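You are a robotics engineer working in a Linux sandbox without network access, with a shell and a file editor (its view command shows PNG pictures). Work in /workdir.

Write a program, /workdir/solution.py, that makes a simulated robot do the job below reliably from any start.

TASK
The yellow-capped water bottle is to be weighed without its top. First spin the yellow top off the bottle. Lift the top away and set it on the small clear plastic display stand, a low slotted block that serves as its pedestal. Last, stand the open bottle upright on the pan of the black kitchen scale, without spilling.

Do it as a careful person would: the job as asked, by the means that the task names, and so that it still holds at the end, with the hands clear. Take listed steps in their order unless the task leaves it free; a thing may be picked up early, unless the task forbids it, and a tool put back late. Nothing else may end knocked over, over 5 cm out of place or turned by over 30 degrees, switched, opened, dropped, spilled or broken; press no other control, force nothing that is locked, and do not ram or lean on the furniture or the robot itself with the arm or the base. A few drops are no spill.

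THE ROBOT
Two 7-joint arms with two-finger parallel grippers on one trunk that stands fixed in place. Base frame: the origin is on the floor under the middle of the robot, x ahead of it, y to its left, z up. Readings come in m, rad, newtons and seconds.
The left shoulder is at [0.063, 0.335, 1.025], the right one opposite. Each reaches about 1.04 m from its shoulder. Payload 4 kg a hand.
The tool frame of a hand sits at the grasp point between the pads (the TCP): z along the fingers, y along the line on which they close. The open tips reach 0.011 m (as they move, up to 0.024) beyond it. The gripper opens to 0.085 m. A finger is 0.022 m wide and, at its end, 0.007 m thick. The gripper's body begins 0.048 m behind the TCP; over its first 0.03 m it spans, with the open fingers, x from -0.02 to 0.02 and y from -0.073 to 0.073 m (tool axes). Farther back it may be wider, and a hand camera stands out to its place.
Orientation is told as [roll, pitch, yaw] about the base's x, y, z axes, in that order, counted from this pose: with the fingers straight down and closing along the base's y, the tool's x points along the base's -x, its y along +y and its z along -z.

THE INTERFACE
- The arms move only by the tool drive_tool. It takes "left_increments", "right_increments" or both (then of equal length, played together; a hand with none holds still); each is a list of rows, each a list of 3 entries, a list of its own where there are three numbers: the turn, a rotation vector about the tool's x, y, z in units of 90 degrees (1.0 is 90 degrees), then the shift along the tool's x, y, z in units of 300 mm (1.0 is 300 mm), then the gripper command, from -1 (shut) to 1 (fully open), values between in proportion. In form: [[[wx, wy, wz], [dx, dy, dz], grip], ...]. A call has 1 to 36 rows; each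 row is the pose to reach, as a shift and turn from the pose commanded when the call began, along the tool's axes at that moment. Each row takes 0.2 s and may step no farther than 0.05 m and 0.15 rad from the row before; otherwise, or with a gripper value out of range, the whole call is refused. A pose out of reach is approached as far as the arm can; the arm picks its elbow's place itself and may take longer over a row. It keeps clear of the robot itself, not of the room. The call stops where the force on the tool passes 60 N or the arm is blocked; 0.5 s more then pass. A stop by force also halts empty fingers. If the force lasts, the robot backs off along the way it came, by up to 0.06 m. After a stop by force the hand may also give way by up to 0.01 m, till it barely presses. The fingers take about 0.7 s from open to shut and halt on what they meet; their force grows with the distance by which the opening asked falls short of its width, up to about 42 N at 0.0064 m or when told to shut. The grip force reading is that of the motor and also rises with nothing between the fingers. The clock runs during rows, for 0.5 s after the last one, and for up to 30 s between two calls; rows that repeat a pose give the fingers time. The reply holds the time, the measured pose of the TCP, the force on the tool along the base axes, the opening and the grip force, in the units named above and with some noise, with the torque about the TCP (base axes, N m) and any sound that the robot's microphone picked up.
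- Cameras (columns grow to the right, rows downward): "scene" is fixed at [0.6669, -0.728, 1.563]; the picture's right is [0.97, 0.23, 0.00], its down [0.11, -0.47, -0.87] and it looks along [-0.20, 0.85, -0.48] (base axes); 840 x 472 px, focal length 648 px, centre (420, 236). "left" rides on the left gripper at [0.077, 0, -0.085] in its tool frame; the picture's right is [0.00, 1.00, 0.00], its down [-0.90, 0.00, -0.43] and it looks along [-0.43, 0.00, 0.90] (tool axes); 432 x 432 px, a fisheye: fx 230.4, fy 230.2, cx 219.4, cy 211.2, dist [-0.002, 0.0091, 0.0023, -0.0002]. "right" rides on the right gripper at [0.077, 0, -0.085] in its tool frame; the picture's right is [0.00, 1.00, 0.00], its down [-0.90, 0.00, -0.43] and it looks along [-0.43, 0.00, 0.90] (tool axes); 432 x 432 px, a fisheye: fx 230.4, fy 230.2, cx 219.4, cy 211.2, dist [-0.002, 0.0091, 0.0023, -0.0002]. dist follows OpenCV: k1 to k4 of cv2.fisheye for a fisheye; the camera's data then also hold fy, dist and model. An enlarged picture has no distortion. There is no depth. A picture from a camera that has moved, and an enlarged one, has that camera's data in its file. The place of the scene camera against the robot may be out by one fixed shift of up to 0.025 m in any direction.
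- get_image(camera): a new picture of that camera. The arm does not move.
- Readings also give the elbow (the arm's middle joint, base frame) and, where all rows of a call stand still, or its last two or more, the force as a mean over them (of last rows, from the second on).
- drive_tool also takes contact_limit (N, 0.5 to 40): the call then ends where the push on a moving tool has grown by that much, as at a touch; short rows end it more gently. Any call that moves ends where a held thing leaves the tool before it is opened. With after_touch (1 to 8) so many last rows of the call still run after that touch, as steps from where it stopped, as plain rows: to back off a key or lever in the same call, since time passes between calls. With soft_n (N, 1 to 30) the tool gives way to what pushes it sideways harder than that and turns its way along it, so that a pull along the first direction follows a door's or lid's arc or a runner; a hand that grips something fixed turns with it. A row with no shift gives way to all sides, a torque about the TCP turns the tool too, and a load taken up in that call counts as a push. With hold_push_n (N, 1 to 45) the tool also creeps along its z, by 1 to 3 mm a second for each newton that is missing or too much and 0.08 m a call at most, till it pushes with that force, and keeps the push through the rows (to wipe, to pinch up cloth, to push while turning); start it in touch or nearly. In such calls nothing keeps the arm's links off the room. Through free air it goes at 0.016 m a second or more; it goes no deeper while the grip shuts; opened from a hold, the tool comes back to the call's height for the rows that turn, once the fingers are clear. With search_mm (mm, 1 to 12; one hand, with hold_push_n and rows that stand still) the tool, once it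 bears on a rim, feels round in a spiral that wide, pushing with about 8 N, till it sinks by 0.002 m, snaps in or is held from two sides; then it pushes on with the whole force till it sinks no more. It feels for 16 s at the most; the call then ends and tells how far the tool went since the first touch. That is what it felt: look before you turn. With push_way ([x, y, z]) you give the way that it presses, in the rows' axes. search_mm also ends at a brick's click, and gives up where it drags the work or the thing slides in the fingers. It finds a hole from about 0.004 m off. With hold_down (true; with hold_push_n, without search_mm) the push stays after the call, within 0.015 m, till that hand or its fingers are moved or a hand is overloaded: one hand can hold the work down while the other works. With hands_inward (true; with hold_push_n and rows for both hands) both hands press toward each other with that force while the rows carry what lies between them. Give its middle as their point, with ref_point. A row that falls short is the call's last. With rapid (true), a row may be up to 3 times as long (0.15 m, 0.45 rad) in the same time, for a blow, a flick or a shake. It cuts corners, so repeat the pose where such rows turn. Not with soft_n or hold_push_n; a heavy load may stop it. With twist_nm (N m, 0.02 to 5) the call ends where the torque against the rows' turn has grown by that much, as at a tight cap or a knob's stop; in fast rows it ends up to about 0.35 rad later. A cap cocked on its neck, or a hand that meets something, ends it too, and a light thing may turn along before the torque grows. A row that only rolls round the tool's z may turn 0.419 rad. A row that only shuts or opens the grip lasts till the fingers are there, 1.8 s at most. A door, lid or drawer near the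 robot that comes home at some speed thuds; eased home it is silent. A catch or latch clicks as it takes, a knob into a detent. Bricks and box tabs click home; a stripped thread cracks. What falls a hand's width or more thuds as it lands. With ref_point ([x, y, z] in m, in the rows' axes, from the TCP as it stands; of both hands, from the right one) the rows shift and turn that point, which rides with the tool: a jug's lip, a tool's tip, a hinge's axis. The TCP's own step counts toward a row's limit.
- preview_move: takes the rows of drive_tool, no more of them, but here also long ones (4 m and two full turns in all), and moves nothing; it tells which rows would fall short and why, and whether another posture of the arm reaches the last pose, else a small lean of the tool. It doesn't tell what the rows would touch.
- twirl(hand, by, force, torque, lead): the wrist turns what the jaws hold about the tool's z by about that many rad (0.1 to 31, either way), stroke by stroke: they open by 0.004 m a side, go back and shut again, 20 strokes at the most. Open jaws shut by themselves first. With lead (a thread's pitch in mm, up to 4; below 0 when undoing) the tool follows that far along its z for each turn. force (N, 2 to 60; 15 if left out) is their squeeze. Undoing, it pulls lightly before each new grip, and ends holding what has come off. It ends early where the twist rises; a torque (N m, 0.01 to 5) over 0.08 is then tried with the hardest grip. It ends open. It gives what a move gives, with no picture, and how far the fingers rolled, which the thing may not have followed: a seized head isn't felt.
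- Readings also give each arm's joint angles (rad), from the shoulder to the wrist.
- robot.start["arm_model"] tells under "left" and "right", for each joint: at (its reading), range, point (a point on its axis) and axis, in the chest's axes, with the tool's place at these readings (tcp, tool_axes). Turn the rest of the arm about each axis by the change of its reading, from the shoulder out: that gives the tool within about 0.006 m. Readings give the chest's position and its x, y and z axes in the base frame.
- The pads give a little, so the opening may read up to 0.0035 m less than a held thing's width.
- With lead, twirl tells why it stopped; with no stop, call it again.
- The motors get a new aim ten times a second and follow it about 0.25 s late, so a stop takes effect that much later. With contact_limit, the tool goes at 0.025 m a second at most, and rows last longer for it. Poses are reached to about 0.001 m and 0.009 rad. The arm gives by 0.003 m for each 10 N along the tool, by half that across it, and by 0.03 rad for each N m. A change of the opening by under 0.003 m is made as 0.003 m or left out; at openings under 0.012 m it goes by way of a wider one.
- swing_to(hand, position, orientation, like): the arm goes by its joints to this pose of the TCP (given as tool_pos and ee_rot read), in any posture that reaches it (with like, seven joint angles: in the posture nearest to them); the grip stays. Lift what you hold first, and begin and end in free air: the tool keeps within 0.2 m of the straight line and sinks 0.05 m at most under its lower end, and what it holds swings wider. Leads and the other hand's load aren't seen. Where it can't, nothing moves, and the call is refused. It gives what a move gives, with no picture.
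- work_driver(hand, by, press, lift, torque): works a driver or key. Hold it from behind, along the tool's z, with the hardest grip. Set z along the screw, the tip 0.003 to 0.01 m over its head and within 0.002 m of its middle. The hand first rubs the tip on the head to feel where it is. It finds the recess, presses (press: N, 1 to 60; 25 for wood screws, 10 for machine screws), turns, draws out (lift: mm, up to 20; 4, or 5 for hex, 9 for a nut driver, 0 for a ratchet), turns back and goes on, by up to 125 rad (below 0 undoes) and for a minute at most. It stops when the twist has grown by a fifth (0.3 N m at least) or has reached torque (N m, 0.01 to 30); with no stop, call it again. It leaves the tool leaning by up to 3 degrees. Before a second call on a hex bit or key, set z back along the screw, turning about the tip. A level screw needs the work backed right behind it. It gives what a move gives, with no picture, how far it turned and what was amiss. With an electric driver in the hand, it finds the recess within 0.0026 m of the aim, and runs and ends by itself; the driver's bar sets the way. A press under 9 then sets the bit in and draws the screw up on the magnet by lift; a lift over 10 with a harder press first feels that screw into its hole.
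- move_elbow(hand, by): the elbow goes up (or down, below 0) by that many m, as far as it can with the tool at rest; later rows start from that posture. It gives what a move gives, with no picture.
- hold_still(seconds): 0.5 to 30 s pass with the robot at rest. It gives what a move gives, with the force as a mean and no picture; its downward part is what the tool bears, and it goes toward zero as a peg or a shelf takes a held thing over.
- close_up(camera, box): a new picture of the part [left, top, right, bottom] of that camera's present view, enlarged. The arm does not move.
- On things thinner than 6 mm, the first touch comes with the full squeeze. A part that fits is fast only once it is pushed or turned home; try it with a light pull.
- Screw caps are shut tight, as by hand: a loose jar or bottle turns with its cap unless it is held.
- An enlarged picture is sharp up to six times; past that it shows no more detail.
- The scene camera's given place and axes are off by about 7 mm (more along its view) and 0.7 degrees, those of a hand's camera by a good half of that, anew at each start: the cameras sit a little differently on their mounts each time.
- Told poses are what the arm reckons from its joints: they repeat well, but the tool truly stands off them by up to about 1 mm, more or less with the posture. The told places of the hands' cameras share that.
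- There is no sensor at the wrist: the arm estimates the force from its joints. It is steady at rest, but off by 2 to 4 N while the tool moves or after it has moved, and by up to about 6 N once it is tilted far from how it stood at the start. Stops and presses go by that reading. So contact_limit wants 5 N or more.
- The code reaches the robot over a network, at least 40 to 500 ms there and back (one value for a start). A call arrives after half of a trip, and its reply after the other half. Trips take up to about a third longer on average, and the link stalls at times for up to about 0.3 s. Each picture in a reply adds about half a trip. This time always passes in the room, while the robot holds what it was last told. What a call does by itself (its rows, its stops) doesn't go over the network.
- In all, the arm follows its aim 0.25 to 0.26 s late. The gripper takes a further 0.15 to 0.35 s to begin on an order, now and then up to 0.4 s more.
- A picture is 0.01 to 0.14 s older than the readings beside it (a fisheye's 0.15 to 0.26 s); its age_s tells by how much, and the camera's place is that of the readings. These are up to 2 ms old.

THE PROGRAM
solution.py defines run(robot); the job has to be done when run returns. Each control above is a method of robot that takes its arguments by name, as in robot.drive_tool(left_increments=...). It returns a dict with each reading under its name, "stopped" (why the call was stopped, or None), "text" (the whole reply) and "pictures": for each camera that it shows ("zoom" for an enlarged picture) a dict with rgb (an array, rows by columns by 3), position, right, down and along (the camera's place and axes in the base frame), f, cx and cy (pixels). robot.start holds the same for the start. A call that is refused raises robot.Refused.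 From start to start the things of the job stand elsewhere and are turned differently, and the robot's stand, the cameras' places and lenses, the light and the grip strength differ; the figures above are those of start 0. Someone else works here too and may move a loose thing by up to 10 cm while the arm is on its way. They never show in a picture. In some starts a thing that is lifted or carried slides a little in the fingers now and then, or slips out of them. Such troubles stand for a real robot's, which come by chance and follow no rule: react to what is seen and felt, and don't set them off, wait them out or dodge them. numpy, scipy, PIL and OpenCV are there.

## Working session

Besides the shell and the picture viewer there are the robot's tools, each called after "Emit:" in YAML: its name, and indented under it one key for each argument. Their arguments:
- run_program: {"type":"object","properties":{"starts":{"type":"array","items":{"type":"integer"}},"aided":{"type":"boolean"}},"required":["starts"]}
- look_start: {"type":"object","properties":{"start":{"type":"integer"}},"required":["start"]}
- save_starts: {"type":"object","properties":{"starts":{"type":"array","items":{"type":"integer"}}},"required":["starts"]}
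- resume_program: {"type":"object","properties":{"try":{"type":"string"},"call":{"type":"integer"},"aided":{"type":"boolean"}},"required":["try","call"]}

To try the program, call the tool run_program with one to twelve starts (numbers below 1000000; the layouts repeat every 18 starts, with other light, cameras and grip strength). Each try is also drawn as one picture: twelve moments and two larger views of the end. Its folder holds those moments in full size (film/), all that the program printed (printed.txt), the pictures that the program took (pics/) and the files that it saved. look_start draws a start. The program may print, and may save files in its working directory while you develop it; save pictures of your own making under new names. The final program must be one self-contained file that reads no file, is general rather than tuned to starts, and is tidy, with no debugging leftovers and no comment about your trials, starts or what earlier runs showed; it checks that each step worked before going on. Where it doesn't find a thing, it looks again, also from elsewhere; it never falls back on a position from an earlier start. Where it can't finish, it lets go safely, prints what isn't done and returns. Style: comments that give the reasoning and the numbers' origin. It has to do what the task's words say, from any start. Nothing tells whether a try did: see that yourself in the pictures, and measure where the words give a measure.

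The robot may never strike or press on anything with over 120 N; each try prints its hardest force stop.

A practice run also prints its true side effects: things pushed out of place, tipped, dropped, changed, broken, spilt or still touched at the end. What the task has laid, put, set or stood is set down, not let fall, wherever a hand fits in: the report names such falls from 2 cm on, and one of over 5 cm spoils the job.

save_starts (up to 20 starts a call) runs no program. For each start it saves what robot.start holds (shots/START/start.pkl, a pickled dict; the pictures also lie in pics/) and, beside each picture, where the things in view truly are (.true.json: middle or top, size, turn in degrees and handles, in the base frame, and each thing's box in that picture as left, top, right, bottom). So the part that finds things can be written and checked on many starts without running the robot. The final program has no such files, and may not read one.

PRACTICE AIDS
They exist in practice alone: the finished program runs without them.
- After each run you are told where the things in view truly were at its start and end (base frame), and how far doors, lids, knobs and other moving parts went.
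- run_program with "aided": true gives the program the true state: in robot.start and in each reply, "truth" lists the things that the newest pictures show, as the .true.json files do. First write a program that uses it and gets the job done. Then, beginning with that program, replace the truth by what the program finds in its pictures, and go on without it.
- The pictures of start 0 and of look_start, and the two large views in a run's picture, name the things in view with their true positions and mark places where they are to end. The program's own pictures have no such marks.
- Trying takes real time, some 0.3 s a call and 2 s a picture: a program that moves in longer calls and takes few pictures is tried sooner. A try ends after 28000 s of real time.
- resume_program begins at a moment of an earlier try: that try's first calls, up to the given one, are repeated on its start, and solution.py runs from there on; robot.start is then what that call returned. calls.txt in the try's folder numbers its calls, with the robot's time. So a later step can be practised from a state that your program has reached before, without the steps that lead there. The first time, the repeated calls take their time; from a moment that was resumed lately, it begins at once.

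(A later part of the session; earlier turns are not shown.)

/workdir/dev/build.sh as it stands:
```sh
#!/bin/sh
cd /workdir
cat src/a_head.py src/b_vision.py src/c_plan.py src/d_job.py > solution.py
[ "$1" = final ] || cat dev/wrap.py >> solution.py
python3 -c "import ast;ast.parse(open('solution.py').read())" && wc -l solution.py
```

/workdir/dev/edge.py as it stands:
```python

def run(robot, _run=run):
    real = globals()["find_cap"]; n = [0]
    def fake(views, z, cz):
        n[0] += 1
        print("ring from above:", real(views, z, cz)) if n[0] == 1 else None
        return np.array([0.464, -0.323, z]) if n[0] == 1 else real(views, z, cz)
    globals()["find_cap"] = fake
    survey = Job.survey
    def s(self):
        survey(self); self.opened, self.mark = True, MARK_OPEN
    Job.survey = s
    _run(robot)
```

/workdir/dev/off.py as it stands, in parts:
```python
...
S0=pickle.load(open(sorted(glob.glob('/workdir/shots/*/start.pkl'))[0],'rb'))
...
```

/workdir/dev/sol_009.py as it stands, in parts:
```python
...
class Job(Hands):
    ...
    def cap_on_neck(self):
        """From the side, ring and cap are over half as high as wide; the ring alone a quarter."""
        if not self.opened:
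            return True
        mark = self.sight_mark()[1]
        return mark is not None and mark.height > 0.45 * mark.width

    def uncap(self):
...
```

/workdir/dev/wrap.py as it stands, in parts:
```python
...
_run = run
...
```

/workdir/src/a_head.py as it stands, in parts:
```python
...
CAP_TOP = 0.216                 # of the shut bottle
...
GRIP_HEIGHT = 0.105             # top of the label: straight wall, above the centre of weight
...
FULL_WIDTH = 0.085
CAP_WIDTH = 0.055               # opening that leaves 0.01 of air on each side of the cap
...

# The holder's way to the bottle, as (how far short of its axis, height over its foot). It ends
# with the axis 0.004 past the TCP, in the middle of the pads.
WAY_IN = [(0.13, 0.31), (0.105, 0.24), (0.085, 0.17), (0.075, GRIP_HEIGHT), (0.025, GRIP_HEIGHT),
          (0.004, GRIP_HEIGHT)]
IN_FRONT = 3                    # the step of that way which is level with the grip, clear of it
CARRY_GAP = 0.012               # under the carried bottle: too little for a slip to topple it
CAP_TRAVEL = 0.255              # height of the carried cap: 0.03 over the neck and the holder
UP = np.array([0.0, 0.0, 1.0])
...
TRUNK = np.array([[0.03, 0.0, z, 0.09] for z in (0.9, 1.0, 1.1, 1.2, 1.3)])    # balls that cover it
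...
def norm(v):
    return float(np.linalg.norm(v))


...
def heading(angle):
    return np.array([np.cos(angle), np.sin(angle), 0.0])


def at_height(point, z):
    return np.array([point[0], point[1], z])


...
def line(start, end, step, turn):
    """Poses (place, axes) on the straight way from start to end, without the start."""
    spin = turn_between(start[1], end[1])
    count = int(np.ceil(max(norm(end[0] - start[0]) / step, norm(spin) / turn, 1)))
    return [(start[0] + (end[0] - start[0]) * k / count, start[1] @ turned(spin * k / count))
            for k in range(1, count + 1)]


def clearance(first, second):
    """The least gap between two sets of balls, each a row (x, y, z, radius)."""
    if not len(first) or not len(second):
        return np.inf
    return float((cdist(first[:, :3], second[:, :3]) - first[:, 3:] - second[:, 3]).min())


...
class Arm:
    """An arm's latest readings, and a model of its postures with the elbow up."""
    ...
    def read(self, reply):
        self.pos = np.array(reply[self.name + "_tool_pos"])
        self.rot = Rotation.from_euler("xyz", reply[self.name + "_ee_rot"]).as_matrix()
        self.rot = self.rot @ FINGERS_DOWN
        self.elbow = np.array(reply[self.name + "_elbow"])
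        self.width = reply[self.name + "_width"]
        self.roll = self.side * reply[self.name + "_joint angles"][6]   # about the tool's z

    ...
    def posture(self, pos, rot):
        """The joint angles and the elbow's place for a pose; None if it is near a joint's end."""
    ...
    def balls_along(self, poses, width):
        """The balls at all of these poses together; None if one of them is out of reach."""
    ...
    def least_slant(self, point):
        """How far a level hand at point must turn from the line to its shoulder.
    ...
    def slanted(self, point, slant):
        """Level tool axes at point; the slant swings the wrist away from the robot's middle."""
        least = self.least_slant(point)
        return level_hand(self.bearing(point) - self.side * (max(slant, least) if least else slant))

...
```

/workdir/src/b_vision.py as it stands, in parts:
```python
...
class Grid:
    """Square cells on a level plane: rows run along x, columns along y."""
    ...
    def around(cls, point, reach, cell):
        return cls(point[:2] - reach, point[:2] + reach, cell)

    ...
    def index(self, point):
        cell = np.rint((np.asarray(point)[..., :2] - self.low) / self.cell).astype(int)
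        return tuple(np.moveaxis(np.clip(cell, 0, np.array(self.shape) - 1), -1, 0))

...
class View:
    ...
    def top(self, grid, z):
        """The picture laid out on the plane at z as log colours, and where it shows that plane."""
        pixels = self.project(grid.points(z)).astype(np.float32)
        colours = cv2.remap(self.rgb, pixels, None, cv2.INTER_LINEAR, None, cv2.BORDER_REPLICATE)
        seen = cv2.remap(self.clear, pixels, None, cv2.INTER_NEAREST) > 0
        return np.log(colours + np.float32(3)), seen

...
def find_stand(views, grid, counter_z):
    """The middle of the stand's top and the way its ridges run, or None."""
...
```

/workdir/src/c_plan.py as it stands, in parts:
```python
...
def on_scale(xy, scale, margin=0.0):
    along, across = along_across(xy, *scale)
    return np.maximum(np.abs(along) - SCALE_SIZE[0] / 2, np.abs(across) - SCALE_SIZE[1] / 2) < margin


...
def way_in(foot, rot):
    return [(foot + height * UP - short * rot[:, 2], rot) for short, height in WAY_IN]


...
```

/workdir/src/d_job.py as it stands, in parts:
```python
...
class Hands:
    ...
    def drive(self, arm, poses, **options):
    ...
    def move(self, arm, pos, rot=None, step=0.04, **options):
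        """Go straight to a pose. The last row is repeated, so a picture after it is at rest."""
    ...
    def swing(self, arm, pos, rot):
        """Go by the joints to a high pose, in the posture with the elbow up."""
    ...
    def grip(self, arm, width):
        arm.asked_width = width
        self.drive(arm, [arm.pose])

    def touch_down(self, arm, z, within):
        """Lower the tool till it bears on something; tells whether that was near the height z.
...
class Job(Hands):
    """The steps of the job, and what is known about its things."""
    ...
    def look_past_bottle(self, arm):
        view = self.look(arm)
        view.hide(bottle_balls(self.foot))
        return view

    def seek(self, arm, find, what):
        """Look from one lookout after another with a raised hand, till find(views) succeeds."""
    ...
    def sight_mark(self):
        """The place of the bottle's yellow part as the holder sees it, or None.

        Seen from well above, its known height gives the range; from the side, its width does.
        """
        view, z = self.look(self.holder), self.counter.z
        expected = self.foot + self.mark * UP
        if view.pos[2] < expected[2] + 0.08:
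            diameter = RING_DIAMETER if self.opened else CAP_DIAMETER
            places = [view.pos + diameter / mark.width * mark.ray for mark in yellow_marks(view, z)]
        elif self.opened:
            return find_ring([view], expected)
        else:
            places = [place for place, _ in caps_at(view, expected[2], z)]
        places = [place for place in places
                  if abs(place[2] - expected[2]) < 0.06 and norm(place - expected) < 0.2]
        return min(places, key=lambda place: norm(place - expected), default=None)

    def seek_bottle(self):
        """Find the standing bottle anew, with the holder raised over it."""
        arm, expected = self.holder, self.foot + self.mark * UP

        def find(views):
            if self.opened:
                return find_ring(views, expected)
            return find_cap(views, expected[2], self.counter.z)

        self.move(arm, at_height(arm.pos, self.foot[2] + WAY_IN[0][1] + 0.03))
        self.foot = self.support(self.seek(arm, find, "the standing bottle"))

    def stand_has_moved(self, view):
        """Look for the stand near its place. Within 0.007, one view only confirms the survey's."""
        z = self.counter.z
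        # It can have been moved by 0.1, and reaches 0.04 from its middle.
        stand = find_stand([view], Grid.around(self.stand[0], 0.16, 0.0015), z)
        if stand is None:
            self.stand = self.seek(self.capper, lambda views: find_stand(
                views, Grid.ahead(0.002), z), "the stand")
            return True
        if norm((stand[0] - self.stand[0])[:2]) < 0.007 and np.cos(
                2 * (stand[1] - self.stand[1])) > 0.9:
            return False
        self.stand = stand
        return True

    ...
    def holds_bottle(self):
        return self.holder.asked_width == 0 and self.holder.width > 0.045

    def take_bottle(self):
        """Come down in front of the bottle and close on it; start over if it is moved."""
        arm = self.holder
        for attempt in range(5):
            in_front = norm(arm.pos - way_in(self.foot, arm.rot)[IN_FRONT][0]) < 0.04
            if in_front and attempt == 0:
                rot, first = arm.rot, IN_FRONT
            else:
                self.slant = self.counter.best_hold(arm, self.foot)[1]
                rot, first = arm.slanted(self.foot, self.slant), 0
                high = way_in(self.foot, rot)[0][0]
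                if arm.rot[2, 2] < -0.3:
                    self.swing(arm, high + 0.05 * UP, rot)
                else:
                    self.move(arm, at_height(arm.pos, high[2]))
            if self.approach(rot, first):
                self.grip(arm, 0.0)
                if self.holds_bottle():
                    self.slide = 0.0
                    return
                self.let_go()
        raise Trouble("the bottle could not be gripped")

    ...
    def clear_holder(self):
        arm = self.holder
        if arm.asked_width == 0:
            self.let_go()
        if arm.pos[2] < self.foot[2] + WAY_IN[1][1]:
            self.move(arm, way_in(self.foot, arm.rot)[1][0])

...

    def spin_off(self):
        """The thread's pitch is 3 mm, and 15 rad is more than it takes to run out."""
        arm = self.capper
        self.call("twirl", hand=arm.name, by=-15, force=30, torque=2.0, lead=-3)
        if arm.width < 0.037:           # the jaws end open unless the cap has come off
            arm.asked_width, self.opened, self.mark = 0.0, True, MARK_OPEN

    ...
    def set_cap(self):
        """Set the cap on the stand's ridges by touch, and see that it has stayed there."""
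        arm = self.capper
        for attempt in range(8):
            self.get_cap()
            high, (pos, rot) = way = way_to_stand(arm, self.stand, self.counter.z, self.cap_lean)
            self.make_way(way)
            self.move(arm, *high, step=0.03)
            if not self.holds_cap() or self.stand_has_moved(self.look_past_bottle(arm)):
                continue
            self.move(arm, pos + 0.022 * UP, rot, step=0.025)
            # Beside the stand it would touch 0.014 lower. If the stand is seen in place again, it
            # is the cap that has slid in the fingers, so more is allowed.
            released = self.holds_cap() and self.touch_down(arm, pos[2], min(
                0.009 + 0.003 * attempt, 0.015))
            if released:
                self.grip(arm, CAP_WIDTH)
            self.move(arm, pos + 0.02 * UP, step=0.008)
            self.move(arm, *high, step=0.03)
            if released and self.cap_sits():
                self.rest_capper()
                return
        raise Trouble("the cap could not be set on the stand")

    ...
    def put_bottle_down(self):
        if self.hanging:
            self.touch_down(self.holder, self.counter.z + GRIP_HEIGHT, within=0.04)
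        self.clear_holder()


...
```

```bash
cd /workdir; cat > dev/hk.py <<'E'
import sys; sys.path.insert(0,'dev')
from off import *
class R: start=S0
A=Arm('left',S0)
print(A.limits)
for x in np.arange(0.44,1.0,0.05):
    row=''
    for y in np.arange(0.45,-0.4,-0.07):
        foot=np.array([x,y,0.912]); least=A.least_slant(foot); a=b=0
        for slant in np.arange(least or -0.45, least + 0.8, 0.15):
            poses=way_in(foot,A.slanted(foot,slant)); balls=A.balls_along(poses,FULL_WIDTH)
            if balls is None or clearance(balls,TRUNK)<0.02: continue
            a+=1; b+=A.posture(poses[0][0]+0.05*UP,poses[0][1]) is not None
        row+=' %d/%d'%(b,a)
    print('%.2f'%x,row)
E
python3 dev/hk.py
```

```text
[[-3.054  3.054]
 [-2.199  2.199]
 [-3.054  3.054]
 [ 0.035  2.531]
 [-3.054  3.054]
 [-2.042  2.042]
 [-3.054  3.054]]
0.44  0/1 0/0 0/0 0/1 1/2 2/3 3/3 4/5 4/4 4/4 6/6 6/6 6/6
0.49  2/3 2/2 2/2 2/3 3/3 3/3 4/4 4/4 4/4 7/7 6/6 6/6 6/6
0.54  3/3 4/4 4/4 3/3 3/4 4/5 5/5 3/3 6/6 7/7 7/7 7/7 7/7
0.59  5/5 4/4 4/4 4/5 5/5 4/4 5/5 7/7 8/8 8/8 7/7 7/7 7/7
0.64  3/3 4/4 4/4 4/4 4/4 6/6 8/8 9/9 8/8 8/8 8/8 8/8 7/7
0.69  6/6 6/6 6/6 6/6 8/8 9/9 9/9 9/9 9/9 9/9 9/9 9/9 7/7
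0.74  9/9 9/9 9/9 9/9 9/9 9/9 9/9 9/9 9/9 9/9 9/9 8/8 7/7
0.79  9/9 9/9 9/9 9/9 9/9 9/9 9/9 9/9 9/9 9/9 8/8 7/7 3/3
0.84  9/9 9/9 9/9 9/9 9/9 9/9 9/9 9/9 9/9 8/8 7/7 5/5 0/0
0.89  9/9 9/9 9/9 9/9 9/9 9/9 9/9 9/9 8/8 7/7 5/5 0/0 0/0
0.94  9/9 9/9 9/9 9/9 9/9 9/9 8/8 8/8 7/7 5/5 0/0 0/0 0/0
0.99  8/8 8/8 8/8 8/8 8/8 8/8 7/7 5/5 3/3 0/0 0/0 0/0 0/0
```

```bash
cd /workdir; python3 - <<'E'
s=open('src/a_head.py').read()
s=s.replace('''# The holder's way to the bottle, as (how far short of its axis, height over its foot). It ends
# with the axis 0.004 past the TCP, in the middle of the pads.
WAY_IN = [(0.13, 0.31), (0.105, 0.24), (0.085, 0.17), (0.075, GRIP_HEIGHT), (0.025, GRIP_HEIGHT),
          (0.004, GRIP_HEIGHT)]
IN_FRONT = 3                    # the step of that way which is level with the grip, clear of it
''','''# The holder's way to the bottle, as (how far short of its axis, height over its foot). It begins
# high enough for a swing, and ends with the axis 0.004 past the TCP, in the middle of the pads.
WAY_IN = [(0.13, 0.36), (0.13, 0.31), (0.105, 0.24), (0.085, 0.17), (0.075, GRIP_HEIGHT),
          (0.025, GRIP_HEIGHT), (0.004, GRIP_HEIGHT)]
ABOVE, CLEAR, IN_FRONT = 1, 2, 4    # its steps: over all things, over the neck, level with the grip
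''')
open('src/a_head.py','w').write(s)
s=open('src/d_job.py').read()
s=s.replace('''                rot, first = arm.slanted(self.foot, self.slant), 0
                high = way_in(self.foot, rot)[0][0]
                if arm.rot[2, 2] < -0.3:
                    self.swing(arm, high + 0.05 * UP, rot)
                else:
                    self.move(arm, at_height(arm.pos, high[2]))
''','''                rot, first = arm.slanted(self.foot, self.slant), ABOVE
                if arm.rot[2, 2] < -0.3:
                    self.swing(arm, *way_in(self.foot, rot)[0])
                else:
                    self.move(arm, at_height(arm.pos, self.foot[2] + WAY_IN[ABOVE][1]))
''')
s=s.replace("self.foot[2] + WAY_IN[0][1] + 0.03))","self.foot[2] + WAY_IN[0][1]))")
s=s.replace("self.foot[2] + WAY_IN[1][1]:\n            self.move(arm, way_in(self.foot, arm.rot)[1][0])","self.foot[2] + WAY_IN[CLEAR][1]:\n            self.move(arm, *way_in(self.foot, arm.rot)[CLEAR])")
open('src/d_job.py','w').write(s)
E
grep -n "WAY_IN\|way_in" src/*.py; sh dev/build.sh; cat dev/edge.py >> solution.py
```

```text
src/a_head.py:53:WAY_IN = [(0.13, 0.36), (0.13, 0.31), (0.105, 0.24), (0.085, 0.17), (0.075, GRIP_HEIGHT),
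src/c_plan.py:13:def way_in(foot, rot):
src/c_plan.py:14:    return [(foot + height * UP - short * rot[:, 2], rot) for short, height in WAY_IN]
src/c_plan.py:127:            poses = way_in(foot, arm.slanted(foot, slant))
src/d_job.py:188:        self.move(arm, at_height(arm.pos, self.foot[2] + WAY_IN[0][1]))
src/d_job.py:260:            in_front = norm(arm.pos - way_in(self.foot, arm.rot)[IN_FRONT][0]) < 0.04
src/d_job.py:267:                    self.swing(arm, *way_in(self.foot, rot)[0])
src/d_job.py:269:                    self.move(arm, at_height(arm.pos, self.foot[2] + WAY_IN[ABOVE][1]))
src/d_job.py:281:        for step in range(first, len(WAY_IN) - 1):
src/d_job.py:282:            self.move(arm, *way_in(self.foot, rot)[step], step=0.025)
src/d_job.py:292:        self.move(arm, *way_in(self.foot, rot)[-1], step=0.01)
src/d_job.py:397:        if arm.pos[2] < self.foot[2] + WAY_IN[CLEAR][1]:
src/d_job.py:398:            self.move(arm, *way_in(self.foot, arm.rot)[CLEAR])
1534 solution.py
```

Emit:
resume_program:
  try: "010_start31"
  call: 82
  aided: true

```text
start 31: the program ran to its end; ended at 426 s after 133 calls; force stops 0; side effects: none; picture: runs/016_start31/film.png
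truly, at the start (base frame, m): water bottle middle [0.575, -0.103, 1.016], turned 124.0 degrees; lid middle [0.575, -0.103, 1.12], turned 124.0 degrees; slotted display stand middle [0.594, -0.016, 0.917], turned 174.0 degrees; kitchen scale pan top [0.896, 0.139, 0.928], turned -90.0 degrees; index card middle [0.57, 0.27, 0.911], turned 180.0 degrees; ink pad middle [0.608, -0.33, 0.918], turned -90.0 degrees
truly, at the end (base frame, m): water bottle middle [0.89, 0.138, 1.034], turned -157.0 degrees; lid middle [0.595, -0.017, 0.93], turned 161.0 degrees; slotted display stand middle [0.594, -0.016, 0.917], turned 174.0 degrees; kitchen scale pan top [0.896, 0.139, 0.928], turned -90.0 degrees; kitchen scale tare button middle [0.792, 0.084, 0.929], slid to -0.0 (shut 0.0, open 0.002); kitchen scale middle [0.878, 0.139, 0.919], turned -90.0 degrees; index card middle [0.57, 0.27, 0.911], turned 180.0 degrees; pen pot middle [0.928, -0.14, 0.959], turned -90.0 degrees; ink pad middle [0.611, -0.334, 0.918], turned -90.0 degrees; top left service counter drawer middle [0.675, 0.071, 0.778], slid to 0.0 (shut 0.0, open 0.475); microfibre cloth middle [0.579, -0.652, 0.913], its own corners [[0.45, -0.511, 0.913], [0.437, -0.771, 0.913], [0.7, -0.787, 0.913], [0.713, -0.527, 0.913]], 100% lying open
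truly, parts that move: kitchen scale tare button slides from 0 (shut) to 2 (open) mm: -0 at the start, -0 to -0 on the way, -0 at the end; top left service counter drawer slides from 0 (shut) to 475 (open) mm: 0 at the start, 0 to 0 on the way, 0 at the end; socket switch turns from -7 (shut) to 7 (open) degrees: -7 at the start, -7 to -7 on the way, -7 at the end; second socket switch turns from -7 (shut) to 7 (open) degrees: 7 at the start, 7 to 7 on the way, 7 at the end
ring from above: None
```

```bash
cd /workdir; grep -E "sight_cap|tip_cap|pinch|C \.|C -|seek \[|^!|cap_sits" runs/016_start31/log.txt | cut -c1-150
```

```text
start B .464 -.323 1.016 | C .557 -.260 .926 t90 | S .594 -.016 .917 | P .896 .139 .928
< seek [.5582 -.2601 .9237] 
< sight_cap ([.5570 -.2609 .9172] 0.0527) 
> tip_cap [.5570 -.2609 .9172] 0.0527
   #65 326s drive r [.5118 -.2630 .9645] w0.0553 Fz0.4 q3 0.1 q7 1.5  C .538 -.260 .916
< seek [.5388 -.2601 .9237] 
< sight_cap ([.5374 -.2610 .9172] None) 
> pinch_cap 0.0000
   #82 357s drive r [.5373 -.2616 .9349] w0.0315 Fz1.7 q3 0.2 q7 -0.6  C .537 -.262 .917
   #83 359s drive r [.5378 -.2604 1.0594] w0.0315 Fz-0.6 q3 0.2 q7 -0.7  C .538 -.261 1.041
   #84 361s drive r [.5373 -.2623 1.1835] w0.0315 Fz0.4 q3 0.2 q7 -0.7  C .537 -.262 1.165
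   #85 365s drive r [.4516 -.4606 1.2802] w0.0315 Fz-0.5 q3 0.6 q7 1.6  C .462 -.451 1.269 t51
   #87 371s drive l [.5236 -.0610 1.0278] w0.0583 Fz-4.8 q3 0.0 q7 -0.3  B .525 -.068 1.028 | C .462 -.451 1.268 t51
   #89 374s drive l [.4877 .0095 1.0277] w0.0583 Fz-3.7 q3 0.1 q7 -0.2  B .489 .002 1.028 | C .462 -.451 1.269 t51
   #94 382s drive r [.5916 -.0184 1.1832] w0.0315 Fz1.2 q3 -0.0 q7 -0.6  C .595 -.016 1.165 t13
   #96 385s drive r [.5960 -.0167 .9715] w0.0315 Fz1.7 q3 -0.0 q7 -0.7  C .596 -.017 .953
   #97 387s drive r [.5958 -.0165 .9489] w0.0315 Fz1.0 q3 -0.0 q7 -0.7 STOP stopped in row 9 (right hand): the force on the tool changed by as much as
   #98 388s drive r [.5958 -.0165 .9488] w0.0557 Fz0.4 q3 -0.0 q7 -0.7  B .479 .067 1.017 | C .595 -.017 .930
> cap_sits
< cap_sits True 
```

```bash
cd /workdir; sh dev/build.sh; sed 's/^MODES = .*/MODES = ["neck", "far", "far"]/' dev/drop.py >> solution.py; cat dev/dsum.sh
```

```text
1534 solution.py
for d in /workdir/runs/$1_*; do echo "== $(basename $d)"; sed -n '/> spin_off/,$p' $d/log.txt | grep -E '^> drop|pic[0-9]+ s|^< sight_cap|^> tip_cap|^> pinch|^> uncap|^< cap_sits|^< stand_has_moved True|^! (work)|^> bring|reach|touch_down False|left the tool|Error| S ' | cut -c1-210 | sed 's/ w0.*q7 [-0-9.]*//; s/stopped in.*pose//' | tr '\n' ' ' | sed 's/  */ /g; s/> drop/\n> drop/g' | cut -c1-700; echo; done
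```

Emit:
run_program:
  starts: [22,27,35]
  aided: true

```text
start 22: the program ran to its end; ended at 470 s after 206 calls; force stops 0; side effects: none; picture: runs/017_start22/film.png
truly, at the start (base frame, m): water bottle middle [0.501, -0.101, 1.016], turned 59.0 degrees; lid middle [0.501, -0.101, 1.12], turned 59.0 degrees; slotted display stand middle [0.411, 0.083, 0.917], turned 47.0 degrees; kitchen scale pan top [0.672, 0.13, 0.928], turned -90.0 degrees; kitchen scale tare button middle [0.568, 0.075, 0.929], slid to -0.0 (shut 0.0, open 0.002); ink pad middle [0.558, -0.28, 0.918], turned -90.0 degrees; index card middle [0.52, 0.32, 0.911], turned 180.0 degrees; kitchen scale middle [0.654, 0.13, 0.919], turned -90.0 degrees
truly, at the end (base frame, m): water bottle middle [0.571, -0.127, 1.016], turned 38.0 degrees; lid middle [0.477, -0.176, 0.916], turned 175.0 degrees; slotted display stand middle [0.411, 0.083, 0.917], turned 47.0 degrees; kitchen scale middle [0.654, 0.13, 0.919], turned -90.0 degrees; rubber stamp middle [0.676, -0.26, 0.949], turned 180.0 degrees; ink pad middle [0.558, -0.28, 0.918], turned -90.0 degrees; pen pot middle [0.878, -0.09, 0.959], turned -90.0 degrees; microfibre cloth middle [0.529, -0.602, 0.913], its own corners [[0.4, -0.461, 0.913], [0.387, -0.721, 0.913], [0.65, -0.737, 0.913], [0.663, -0.477, 0.913]], 100% lying open; top left service counter drawer middle [0.625, 0.121, 0.778], slid to 0.0 (shut 0.0, open 0.475); index card middle [0.52, 0.32, 0.911], turned 180.0 degrees
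truly, parts that move: kitchen scale tare button slides from 0 (shut) to 2 (open) mm: -0 at the start, -0 to -0 on the way, -0 at the end; socket switch turns from -7 (shut) to 7 (open) degrees: -7 at the start, -7 to -7 on the way, -7 at the end; top left service counter drawer slides from 0 (shut) to 475 (open) mm: 0 at the start, 0 to 0 on the way, 0 at the end; second left service counter drawer slides from 0 (shut) to 475 (open) mm: 0 at the start, 0 to 0 on the way, 0 at the end; second socket switch turns from -7 (shut) to 7 (open) degrees: 7 at the start, 7 to 7 on the way, 7 at the end
Stopped because the cap could not be set on the stand. Not done: set the cap on the stand; stand the bottle on the scale.

start 27: the program ran to its end; ended at 211 s after 93 calls; force stops 0; side effects: water bottle was let fall 2 cm into its place; picture: runs/017_start27/film.png
truly, at the start (base frame, m): water bottle middle [0.709, -0.183, 1.016], turned 134.0 degrees; lid middle [0.709, -0.183, 1.12], turned 134.0 degrees; slotted display stand middle [0.527, 0.015, 0.917], turned 3.0 degrees; kitchen scale pan top [0.72, 0.13, 0.928], turned -90.0 degrees; ink pad middle [0.558, -0.28, 0.918], turned -90.0 degrees; kitchen scale tare button middle [0.616, 0.075, 0.929], slid to -0.0 (shut 0.0, open 0.002); index card middle [0.52, 0.32, 0.911], turned 180.0 degrees
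truly, at the end (base frame, m): water bottle middle [0.451, -0.384, 1.016], turned 126.0 degrees; lid middle [0.599, -0.385, 0.916], turned 96.0 degrees; slotted display stand middle [0.527, 0.015, 0.917], turned 3.0 degrees; kitchen scale pan top [0.72, 0.13, 0.928], turned -90.0 degrees; ink pad middle [0.558, -0.28, 0.918], turned -90.0 degrees; rubber stamp middle [0.724, -0.26, 0.949], turned 180.0 degrees; microfibre cloth middle [0.529, -0.602, 0.913], its own corners [[0.4, -0.461, 0.913], [0.387, -0.721, 0.913], [0.65, -0.737, 0.913], [0.663, -0.477, 0.913]], 100% lying open
truly, parts that move: kitchen scale tare button slides from 0 (shut) to 2 (open) mm: -0 at the start, -0 to -0 on the way, -0 at the end; socket switch turns from -7 (shut) to 7 (open) degrees: -7 at the start, -7 to -7 on the way, -7 at the end; second socket switch turns from -7 (shut) to 7 (open) degrees: 7 at the start, 7 to 7 on the way, 7 at the end
Stopped because the right hand did not get to [ 0.45 -0.38  1.18]: stopped in row 6 (right hand): the force on the tool changed by as much as was asked; the commanded pose now lies on the row's line, as far along as the tool got. Not done: set the cap on the stand; stand the bottle on the scale.

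start 35: the program ran to its end; ended at 303 s after 153 calls; force stops 0; side effects: none; picture: runs/017_start35/film.png
truly, at the start (base frame, m): water bottle middle [0.478, -0.089, 1.016], turned -91.0 degrees; lid middle [0.478, -0.089, 1.12], turned -91.0 degrees; slotted display stand middle [0.562, 0.244, 0.917], turned -81.0 degrees; kitchen scale pan top [0.747, 0.13, 0.928], turned -90.0 degrees; ink pad middle [0.608, -0.28, 0.918], turned -90.0 degrees; index card middle [0.57, 0.32, 0.911], turned 180.0 degrees
truly, at the end (base frame, m): water bottle middle [0.745, 0.13, 1.034], turned -122.0 degrees; lid middle [0.565, 0.245, 0.93], turned -106.0 degrees; slotted display stand middle [0.563, 0.244, 0.917], turned -81.0 degrees; kitchen scale pan top [0.747, 0.13, 0.928], turned -90.0 degrees; kitchen scale middle [0.729, 0.13, 0.919], turned -90.0 degrees; pen pot middle [0.928, -0.09, 0.959], turned -90.0 degrees; index card middle [0.57, 0.32, 0.911], turned 180.0 degrees; top left service counter drawer middle [0.675, 0.121, 0.778], slid to 0.0 (shut 0.0, open 0.475); rubber stamp middle [0.751, -0.26, 0.949], turned 180.0 degrees; ink pad middle [0.608, -0.28, 0.918], turned -90.0 degrees
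truly, parts that move: kitchen scale tare button slides from 0 (shut) to 2 (open) mm: -0 at the start, -0 to -0 on the way, -0 at the end; top left service counter drawer slides from 0 (shut) to 475 (open) mm: 0 at the start, 0 to 0 on the way, 0 at the end; second left service counter drawer slides from 0 (shut) to 475 (open) mm: 0 at the start, 0 to 0 on the way, 0 at the end; socket switch turns from -7 (shut) to 7 (open) degrees: -7 at the start, -7 to -7 on the way, -7 at the end; second socket switch turns from -7 (shut) to 7 (open) degrees: 7 at the start, 7 to 7 on the way, 7 at the end
```

```bash
cd /workdir; sh dev/dsum.sh 017; echo; sed -n '/> spin_off/,$p' runs/017_start27/log.txt | cut -c1-170 | head -90
```

```text
== 017_start22

> drop neck #55 pic20 s > uncap 
> drop far #76 pic24 s < sight_cap ([.8501 -.2311 .9171] None) > pinch_cap 0.0000 #93 230s drive r [.8420 -.2316 1.0490] STOP is now the measured one C .957 -.223 .917 t180 < sight_cap ([.9568 -.2222 .9171] None) > pinch_cap 0.0000 
> drop far #117 pic33 s < sight_cap ([.6581 .3030 .9171] None) > pinch_cap 0.0000 > bring_bottle [.5700 -.1300 .9106] 0.7500 < stand_has_moved True stand ([.4117 .0838 .9246] 0.8146) < stand_has_moved True stand ([.4118 .0838 .9246] 0.8187) < stand_has_moved True stand ([.4116 .0836 .9246] 0.8131) < stand_has_moved True stand ([.4124 .0837 .9246] 0.8418) < stand_has_moved True stand ([.4120 .0838 .9246] 0.8519) < stand_has_moved True stand ([.4123 .0835 .9246] 0.8354) < stand_has_moved True stand ([.4117 .0842 .9246] 0.8214) < stand_has_moved True stand ([.4124 .0836 .9246] 0.8376) ! work Trouble the cap could not be set on the stand 

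== 017_start27

> drop neck #67 pic26 s > uncap ! work Trouble the right hand did not get to [ 0.45 -0.38 1.18]: now lies on the row's line, as far alon 

== 017_start35

> drop neck #55 pic20 s > uncap 
> drop far #76 pic24 s < sight_cap ([.8002 -.0774 .9173] None) > pinch_cap 0.0000 
> drop far #99 pic29 s < sight_cap ([.8522 .2608 .9173] None) > pinch_cap 0.0000 #121 264s drive l [.5586 .2459 .9514] STOP now li C .565 .244 .931 | S .56 < cap_sits True > bring_bottle [.7440 .1284 .9302] 0.1500 


> spin_off
   #61 152s twirl r [.4495 -.3841 1.1485] w0.0312 Fz-1.5 q3 -0.4 q7 2.8 STOP it has come off its thread and is still held B .450 -.384 1.018 | C .449 -.384 1.131
   #62 154s drive r [.4498 -.3839 1.1830] w0.0312 Fz-1.6 q3 -0.4 q7 2.8  C .449 -.384 1.166
   #63 157s drive r [.4495 -.3839 1.1839] w0.0312 Fz-0.7 q3 -0.0 q7 0.4  C .450 -.384 1.169
> set_cap
> get_cap
   #64 158s drive r [.4501 -.3838 1.1627] w0.0312 Fz0.2 q3 0.0 q7 0.0  C .450 -.384 1.147
> drop neck
   #65 160s drive r [.4501 -.3839 1.1627] w0.0547 Fz0.3 q3 -0.0 q7 0.0  C .450 -.384 1.124
   #66 161s hold_ r [.4501 -.3839 1.1627] w0.0547 Fz0.2 q3 -0.0 q7 0.0  C .450 -.384 1.125
   #67 pic26 s 
   #68 162s drive r [.4490 -.3836 1.1828] w0.0547 Fz0.3 q3 0.0 q7 0.0  C .450 -.384 1.124
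> get_cap
> seat_bottle
> cap_on_neck
   #69 pic27 l C .450 -.384 1.125
< cap_on_neck True 
> uncap
   #70 164s drive r [.4490 -.3836 1.1828] w0.0847 Fz0.3 q3 0.0 q7 0.0  
   #71 167s drive r [.4502 -.3850 1.1765] w0.0847 Fz-0.3 q3 -0.2 q7 1.3  
   #72 pic28 r 
   #73 172s drive r [.4501 -.3836 1.1763] w0.0847 Fz-0.2 q3 0.2 q7 -1.3  C .450 -.384 1.124
   #74 pic29 r 
   #75 174s drive r [.4504 -.3838 1.1761] w0.0000 Fz-0.1 q3 0.2 q7 -1.3  C .450 -.384 1.125
   #76 175s drive r [.4484 -.3838 1.1714] w0.0000 Fz0.3 q3 0.2 q7 -1.3  
> touch_down r 1.1504
   #77 177s drive r [.4485 -.3839 1.1535] w0.0000 Fz0.8 q3 0.2 q7 -1.3 STOP stopped in row 7 (right hand): the force on the tool changed by as much as was asked; the comm
< touch_down True 
   #78 178s drive r [.4485 -.3841 1.1612] w0.0000 Fz-1.3 q3 0.2 q7 -1.3  C .450 -.384 1.123
   #79 180s drive r [.4486 -.3843 1.1610] w0.0557 Fz-1.4 q3 0.2 q7 -1.2  
   #80 181s drive r [.4484 -.3842 1.1410] w0.0557 Fz-0.5 q3 0.2 q7 -1.3  C .449 -.384 1.123
   #81 183s drive r [.4492 -.3837 1.1415] w0.0312 Fz-0.1 q3 0.2 q7 -1.3  C .449 -.383 1.123
   #82 185s drive r [.4488 -.3840 1.1556] w0.0312 Fz-2.8 q3 0.2 q7 -1.3 STOP stopped in row 6 (right hand): the force on the tool changed by as much as was asked; the com
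   #83 187s drive r [.4492 -.3845 1.1713] w0.0312 Fz-3.7 q3 0.2 q7 -1.3 STOP stopped in row 6 (right hand): the force on the tool changed by as much as was asked; the com
! uncap Trouble the right hand did not get to [ 0.45 -0.38  1.18]: stopped in row 6 (right hand): the force on the tool changed by as much as was asked; the commanded pos
! get_cap Trouble the right hand did not get to [ 0.45 -0.38  1.18]: stopped in row 6 (right hand): the force on the tool changed by as much as was asked; the commanded p
! set_cap Trouble the right hand did not get to [ 0.45 -0.38  1.18]: stopped in row 6 (right hand): the force on the tool changed by as much as was asked; the commanded p
! work Trouble the right hand did not get to [ 0.45 -0.38  1.18]: stopped in row 6 (right hand): the force on the tool changed by as much as was asked; the commanded pose
> give_up
> put_cap_aside
> rest_capper
   #84 192s drive r [.4504 -.4606 1.2788] w0.0312 Fz-2.3 q3 0.8 q7 1.6  B .450 -.385 1.045 t1 | C .461 -.451 1.267 t51
   #85 194s drive r [.5992 -.3849 1.1827] w0.0312 Fz-2.0 q3 0.7 q7 0.2  C .599 -.385 1.166 t2
   #86 197s drive r [.6003 -.3857 .9655] w0.0312 Fz0.3 q3 0.7 q7 0.3  C .600 -.386 .951 t1
> touch_down r 0.9349
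   #87 200s drive r [.6001 -.3858 .9338] w0.0312 Fz0.8 q3 0.7 q7 0.3 STOP stopped in row 11 (right hand): the force on the tool changed by as much as was asked; the comma
< touch_down True 
   #88 201s drive r [.6003 -.3848 .9336] w0.0547 Fz0.0 q3 0.7 q7 0.3  C .599 -.385 .916
> rest_capper
   #89 204s drive r [.5994 -.3862 1.1835] w0.0547 Fz-1.0 q3 0.7 q7 0.2  
   #90 207s drive r [.4503 -.4600 1.2802] w0.0547 Fz-2.2 q3 0.8 q7 1.6  B .450 -.385 1.046 t1
> put_bottle_down
> clear_holder
> let_go
   #91 208s drive l [.4498 -.3848 1.0460] w0.0847 Fz1.7 q3 -0.1 q7 0.1  B .451 -.384 1.016
   #92 210s drive l [.4161 -.3230 1.0434] w0.0847 Fz0.2 q3 -0.1 q7 0.1  
   #93 211s drive l [.3988 -.2917 1.1479] w0.0847 Fz1.2 q3 -0.2 q7 0.1  
real 418 s, 93 calls
```

```bash
cd /workdir; for s in 22 35; do sed -n '/> drop neck/,/> drop far/p' runs/017_start$s/log.txt | grep "#" | cut -c1-130 | sed -n '13,17p'; done; cat > solution.py <<'E'
def run(robot):
    h = "right" if robot.start["right_width"] < 0.057 else "left"
    r = robot.twirl(hand=h, by=-15, force=30, torque=2.0, lead=-3)
    print(r["stopped"], r[h+"_width"], r[h+"_tool_pos"], r[h+"_joint angles"][6], r["time_s"] - robot.start["time_s"])
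    print([x for x in r["text"].split("\n") if "twirl" in x or "roll" in x])
E
```

```text
   #65 175s drive r [.4648 -.1869 1.1537] w0.0000 Fz1.2 q3 -0.1 q7 -1.3 STOP stopped in row 7 (right hand): the force on the tool 
   #66 176s drive r [.4651 -.1869 1.1615] w0.0000 Fz0.5 q3 -0.1 q7 -1.3  
   #67 177s drive r [.4653 -.1870 1.1613] w0.0551 Fz0.4 q3 -0.1 q7 -1.3  
   #68 179s drive r [.4646 -.1881 1.1414] w0.0551 Fz0.9 q3 -0.1 q7 -1.3  
   #69 181s drive r [.4648 -.1881 1.1416] w0.0307 Fz1.3 q3 -0.1 q7 -1.3  C .465 -.189 1.123
   #65 158s drive l [.4787 .0376 1.1540] w0.0000 Fz1.8 q3 -0.7 q7 1.1 STOP stopped in row 7 (left hand): the force on the tool cha
   #66 159s drive l [.4787 .0376 1.1611] w0.0000 Fz-1.0 q3 -0.7 q7 1.1  C .479 .037 1.123
   #67 160s drive l [.4789 .0376 1.1610] w0.0557 Fz-1.0 q3 -0.7 q7 1.1  
   #68 162s drive l [.4788 .0376 1.1422] w0.0557 Fz0.4 q3 -0.7 q7 1.1  
   #69 164s drive l [.4792 .0376 1.1426] w0.0317 Fz0.8 q3 -0.7 q7 1.1  
```

Emit:
resume_program:
  try: "017_start27"
  call: 80

```text
start 27: the program ran to its end; ended at 210 s after 1 calls; force stops 0; side effects: bottle is still touched; bottle/cap is still touched; picture: runs/018_start27/film.png
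truly, at the start (base frame, m): water bottle middle [0.709, -0.183, 1.016], turned 134.0 degrees; lid middle [0.709, -0.183, 1.12], turned 134.0 degrees; slotted display stand middle [0.527, 0.015, 0.917], turned 3.0 degrees; kitchen scale pan top [0.72, 0.13, 0.928], turned -90.0 degrees; ink pad middle [0.558, -0.28, 0.918], turned -90.0 degrees; kitchen scale tare button middle [0.616, 0.075, 0.929], slid to -0.0 (shut 0.0, open 0.002); index card middle [0.52, 0.32, 0.911], turned 180.0 degrees
truly, at the end (base frame, m): water bottle middle [0.447, -0.381, 1.017], turned 135.0 degrees; lid middle [0.448, -0.382, 1.129], turned -140.0 degrees; slotted display stand middle [0.527, 0.015, 0.917], turned 3.0 degrees; kitchen scale pan top [0.72, 0.13, 0.928], turned -90.0 degrees; ink pad middle [0.558, -0.28, 0.918], turned -90.0 degrees; microfibre cloth middle [0.529, -0.602, 0.913], its own corners [[0.4, -0.461, 0.913], [0.387, -0.721, 0.913], [0.65, -0.737, 0.913], [0.663, -0.477, 0.913]], 100% lying open; rubber stamp middle [0.724, -0.26, 0.949], turned 180.0 degrees; open cardboard box middle [0.805, -0.512, 0.975], turned -90.0 degrees
truly, parts that move: kitchen scale tare button slides from 0 (shut) to 2 (open) mm: -0 at the start, -0 to -0 on the way, -0 at the end; socket switch turns from -7 (shut) to 7 (open) degrees: -7 at the start, -7 to -7 on the way, -7 at the end; second socket switch turns from -7 (shut) to 7 (open) degrees: 7 at the start, 7 to 7 on the way, 7 at the end; top left service counter drawer slides from 0 (shut) to 475 (open) mm: 0 at the start, 0 to 0 on the way, 0 at the end
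it has come off its thread and is still held 0.0312 [0.4469, -0.3811, 1.1495] 2.63 28.099999999999994
['fingers rolled: -7.156']
```

Emit:
resume_program:
  try: "017_start22"
  call: 68

```text
start 22: the program ran to its end; ended at 218 s after 1 calls; force stops 0; side effects: bottle is still touched; picture: runs/019_start22/film.png
truly, at the start (base frame, m): water bottle middle [0.501, -0.101, 1.016], turned 59.0 degrees; lid middle [0.501, -0.101, 1.12], turned 59.0 degrees; slotted display stand middle [0.411, 0.083, 0.917], turned 47.0 degrees; kitchen scale pan top [0.672, 0.13, 0.928], turned -90.0 degrees; kitchen scale tare button middle [0.568, 0.075, 0.929], slid to -0.0 (shut 0.0, open 0.002); ink pad middle [0.558, -0.28, 0.918], turned -90.0 degrees; index card middle [0.52, 0.32, 0.911], turned 180.0 degrees; kitchen scale middle [0.654, 0.13, 0.919], turned -90.0 degrees
truly, at the end (base frame, m): water bottle middle [0.464, -0.185, 1.017], turned 93.0 degrees; lid middle [0.464, -0.186, 1.123], turned -10.0 degrees; slotted display stand middle [0.411, 0.083, 0.917], turned 47.0 degrees; kitchen scale pan top [0.672, 0.13, 0.928], turned -90.0 degrees; ink pad middle [0.558, -0.28, 0.918], turned -90.0 degrees; rubber stamp middle [0.676, -0.26, 0.949], turned 180.0 degrees; kitchen scale tare button middle [0.568, 0.075, 0.929], slid to -0.0 (shut 0.0, open 0.002); kitchen scale middle [0.654, 0.13, 0.919], turned -90.0 degrees; top left service counter drawer middle [0.625, 0.121, 0.778], slid to 0.0 (shut 0.0, open 0.475); pen pot middle [0.878, -0.09, 0.959], turned -90.0 degrees; microfibre cloth middle [0.529, -0.602, 0.913], its own corners [[0.4, -0.461, 0.913], [0.387, -0.721, 0.913], [0.65, -0.737, 0.913], [0.663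, -0.477, 0.913]], 100% lying open
truly, parts that move: kitchen scale tare button slides from 0 (shut) to 2 (open) mm: -0 at the start, -0 to -0 on the way, -0 at the end; socket switch turns from -7 (shut) to 7 (open) degrees: -7 at the start, -7 to -7 on the way, -7 at the end; top left service counter drawer slides from 0 (shut) to 475 (open) mm: 0 at the start, 0 to 0 on the way, 0 at the end; second left service counter drawer slides from 0 (shut) to 475 (open) mm: 0 at the start, 0 to 0 on the way, 0 at the end
it turns too hard, or the strokes slip, at about 1.37 N m 0.0462 [0.4637, -0.1856, 1.1445] 0.52 38.30000000000001
['fingers rolled: -4.8']
```

```bash
cd /workdir; python3 - <<'E'
s=open('src/d_job.py').read()
s=s.replace('''            if self.opened:
                self.grip(arm, 0.0)     # it has only fallen back on the neck
            else:
                self.counter.z = self.foot[2] = top[2] - CAP_TOP
                self.spin_off()
''','''            if not self.opened:
                self.counter.z = self.foot[2] = top[2] - CAP_TOP
            if not (self.opened and self.cap_lifts()):
                self.spin_off()
''')
s=s.replace('''    def spin_off(self):''','''    def cap_lifts(self):
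        """Pull lightly at a cap that has fallen back on the neck: it may have caught the thread."""
        arm = self.capper
        self.grip(arm, 0.0)
        pos, rot = arm.pose
        if not self.drive(arm, line(arm.pose, (pos + 0.02 * UP, rot), 0.003, 1), contact_limit=6):
            return True
        self.move(arm, pos, rot, step=0.003)
        self.grip(arm, CAP_WIDTH)
        return False

    def spin_off(self):''')
a=s.index("    def stand_has_moved"); b=s.index("        if norm((stand[0] - self.stand[0])[:2]) < 0.007")
s=s[:a]+'''    def stand_has_moved(self):
        """Look for the stand near its place. Within 0.007, that only confirms the survey's."""
        arm, z = self.capper, self.counter.z
        # It can have been moved by 0.1, and reaches 0.04 from its middle.
        near = Grid.around(self.stand[0], 0.16, 0.0015)
        stand = find_stand([self.look_past_bottle(arm)], near, z)
        if stand is None:
            pose = arm.pose
            stand = self.seek(arm, lambda views: find_stand(views, near, z), "the stand")
            self.move(arm, *pose)
'''+s[b:]
s=s.replace("self.stand_has_moved(self.look_past_bottle(arm))","self.stand_has_moved()")
s=s.replace('''        if self.hanging:
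            self.touch_down(self.holder, self.counter.z + GRIP_HEIGHT, within=0.04)''','''        if self.holds_bottle():
            self.touch_down(self.holder, self.counter.z + GRIP_HEIGHT, within=0.04)''')
open('src/d_job.py','w').write(s)
E
cat > dev/moved.py <<'E'

def run(robot, _run=run):
    # pretend that things were moved: put the survey's estimates off by up to 0.1
    rng = np.random.default_rng(int(robot.start["pictures"]["left"]["rgb"].sum()) % 1000)
    share_out = Job.share_out
    def off(): return rng.uniform(0.04, 0.1) * heading(rng.uniform(0, 6.28))
    def s(self):
        true = self.foot, self.stand, self.scale
        for _ in range(20):
            self.foot = true[0] + off(); self.stand = (true[1][0] + off(), true[1][1] + 0.5); self.scale = (true[2][0] + off(), true[2][1] + 0.2)
            if self.foot[0] < 0.44 or self.stand[0][0] < 0.42 or on_scale(self.foot[:2], self.scale, 0.04) or norm(self.foot - self.stand[0]) < 0.08: continue
            try: share_out(self); break
            except Trouble: pass
        print("off by", (self.foot - true[0])[:2].round(3), (self.stand[0] - true[1][0])[:2].round(3), (self.scale[0] - true[2][0])[:2].round(3))
    Job.share_out = s
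    _run(robot)
E
sh dev/build.sh; cat dev/moved.py >> solution.py
```

```text
1545 solution.py
```

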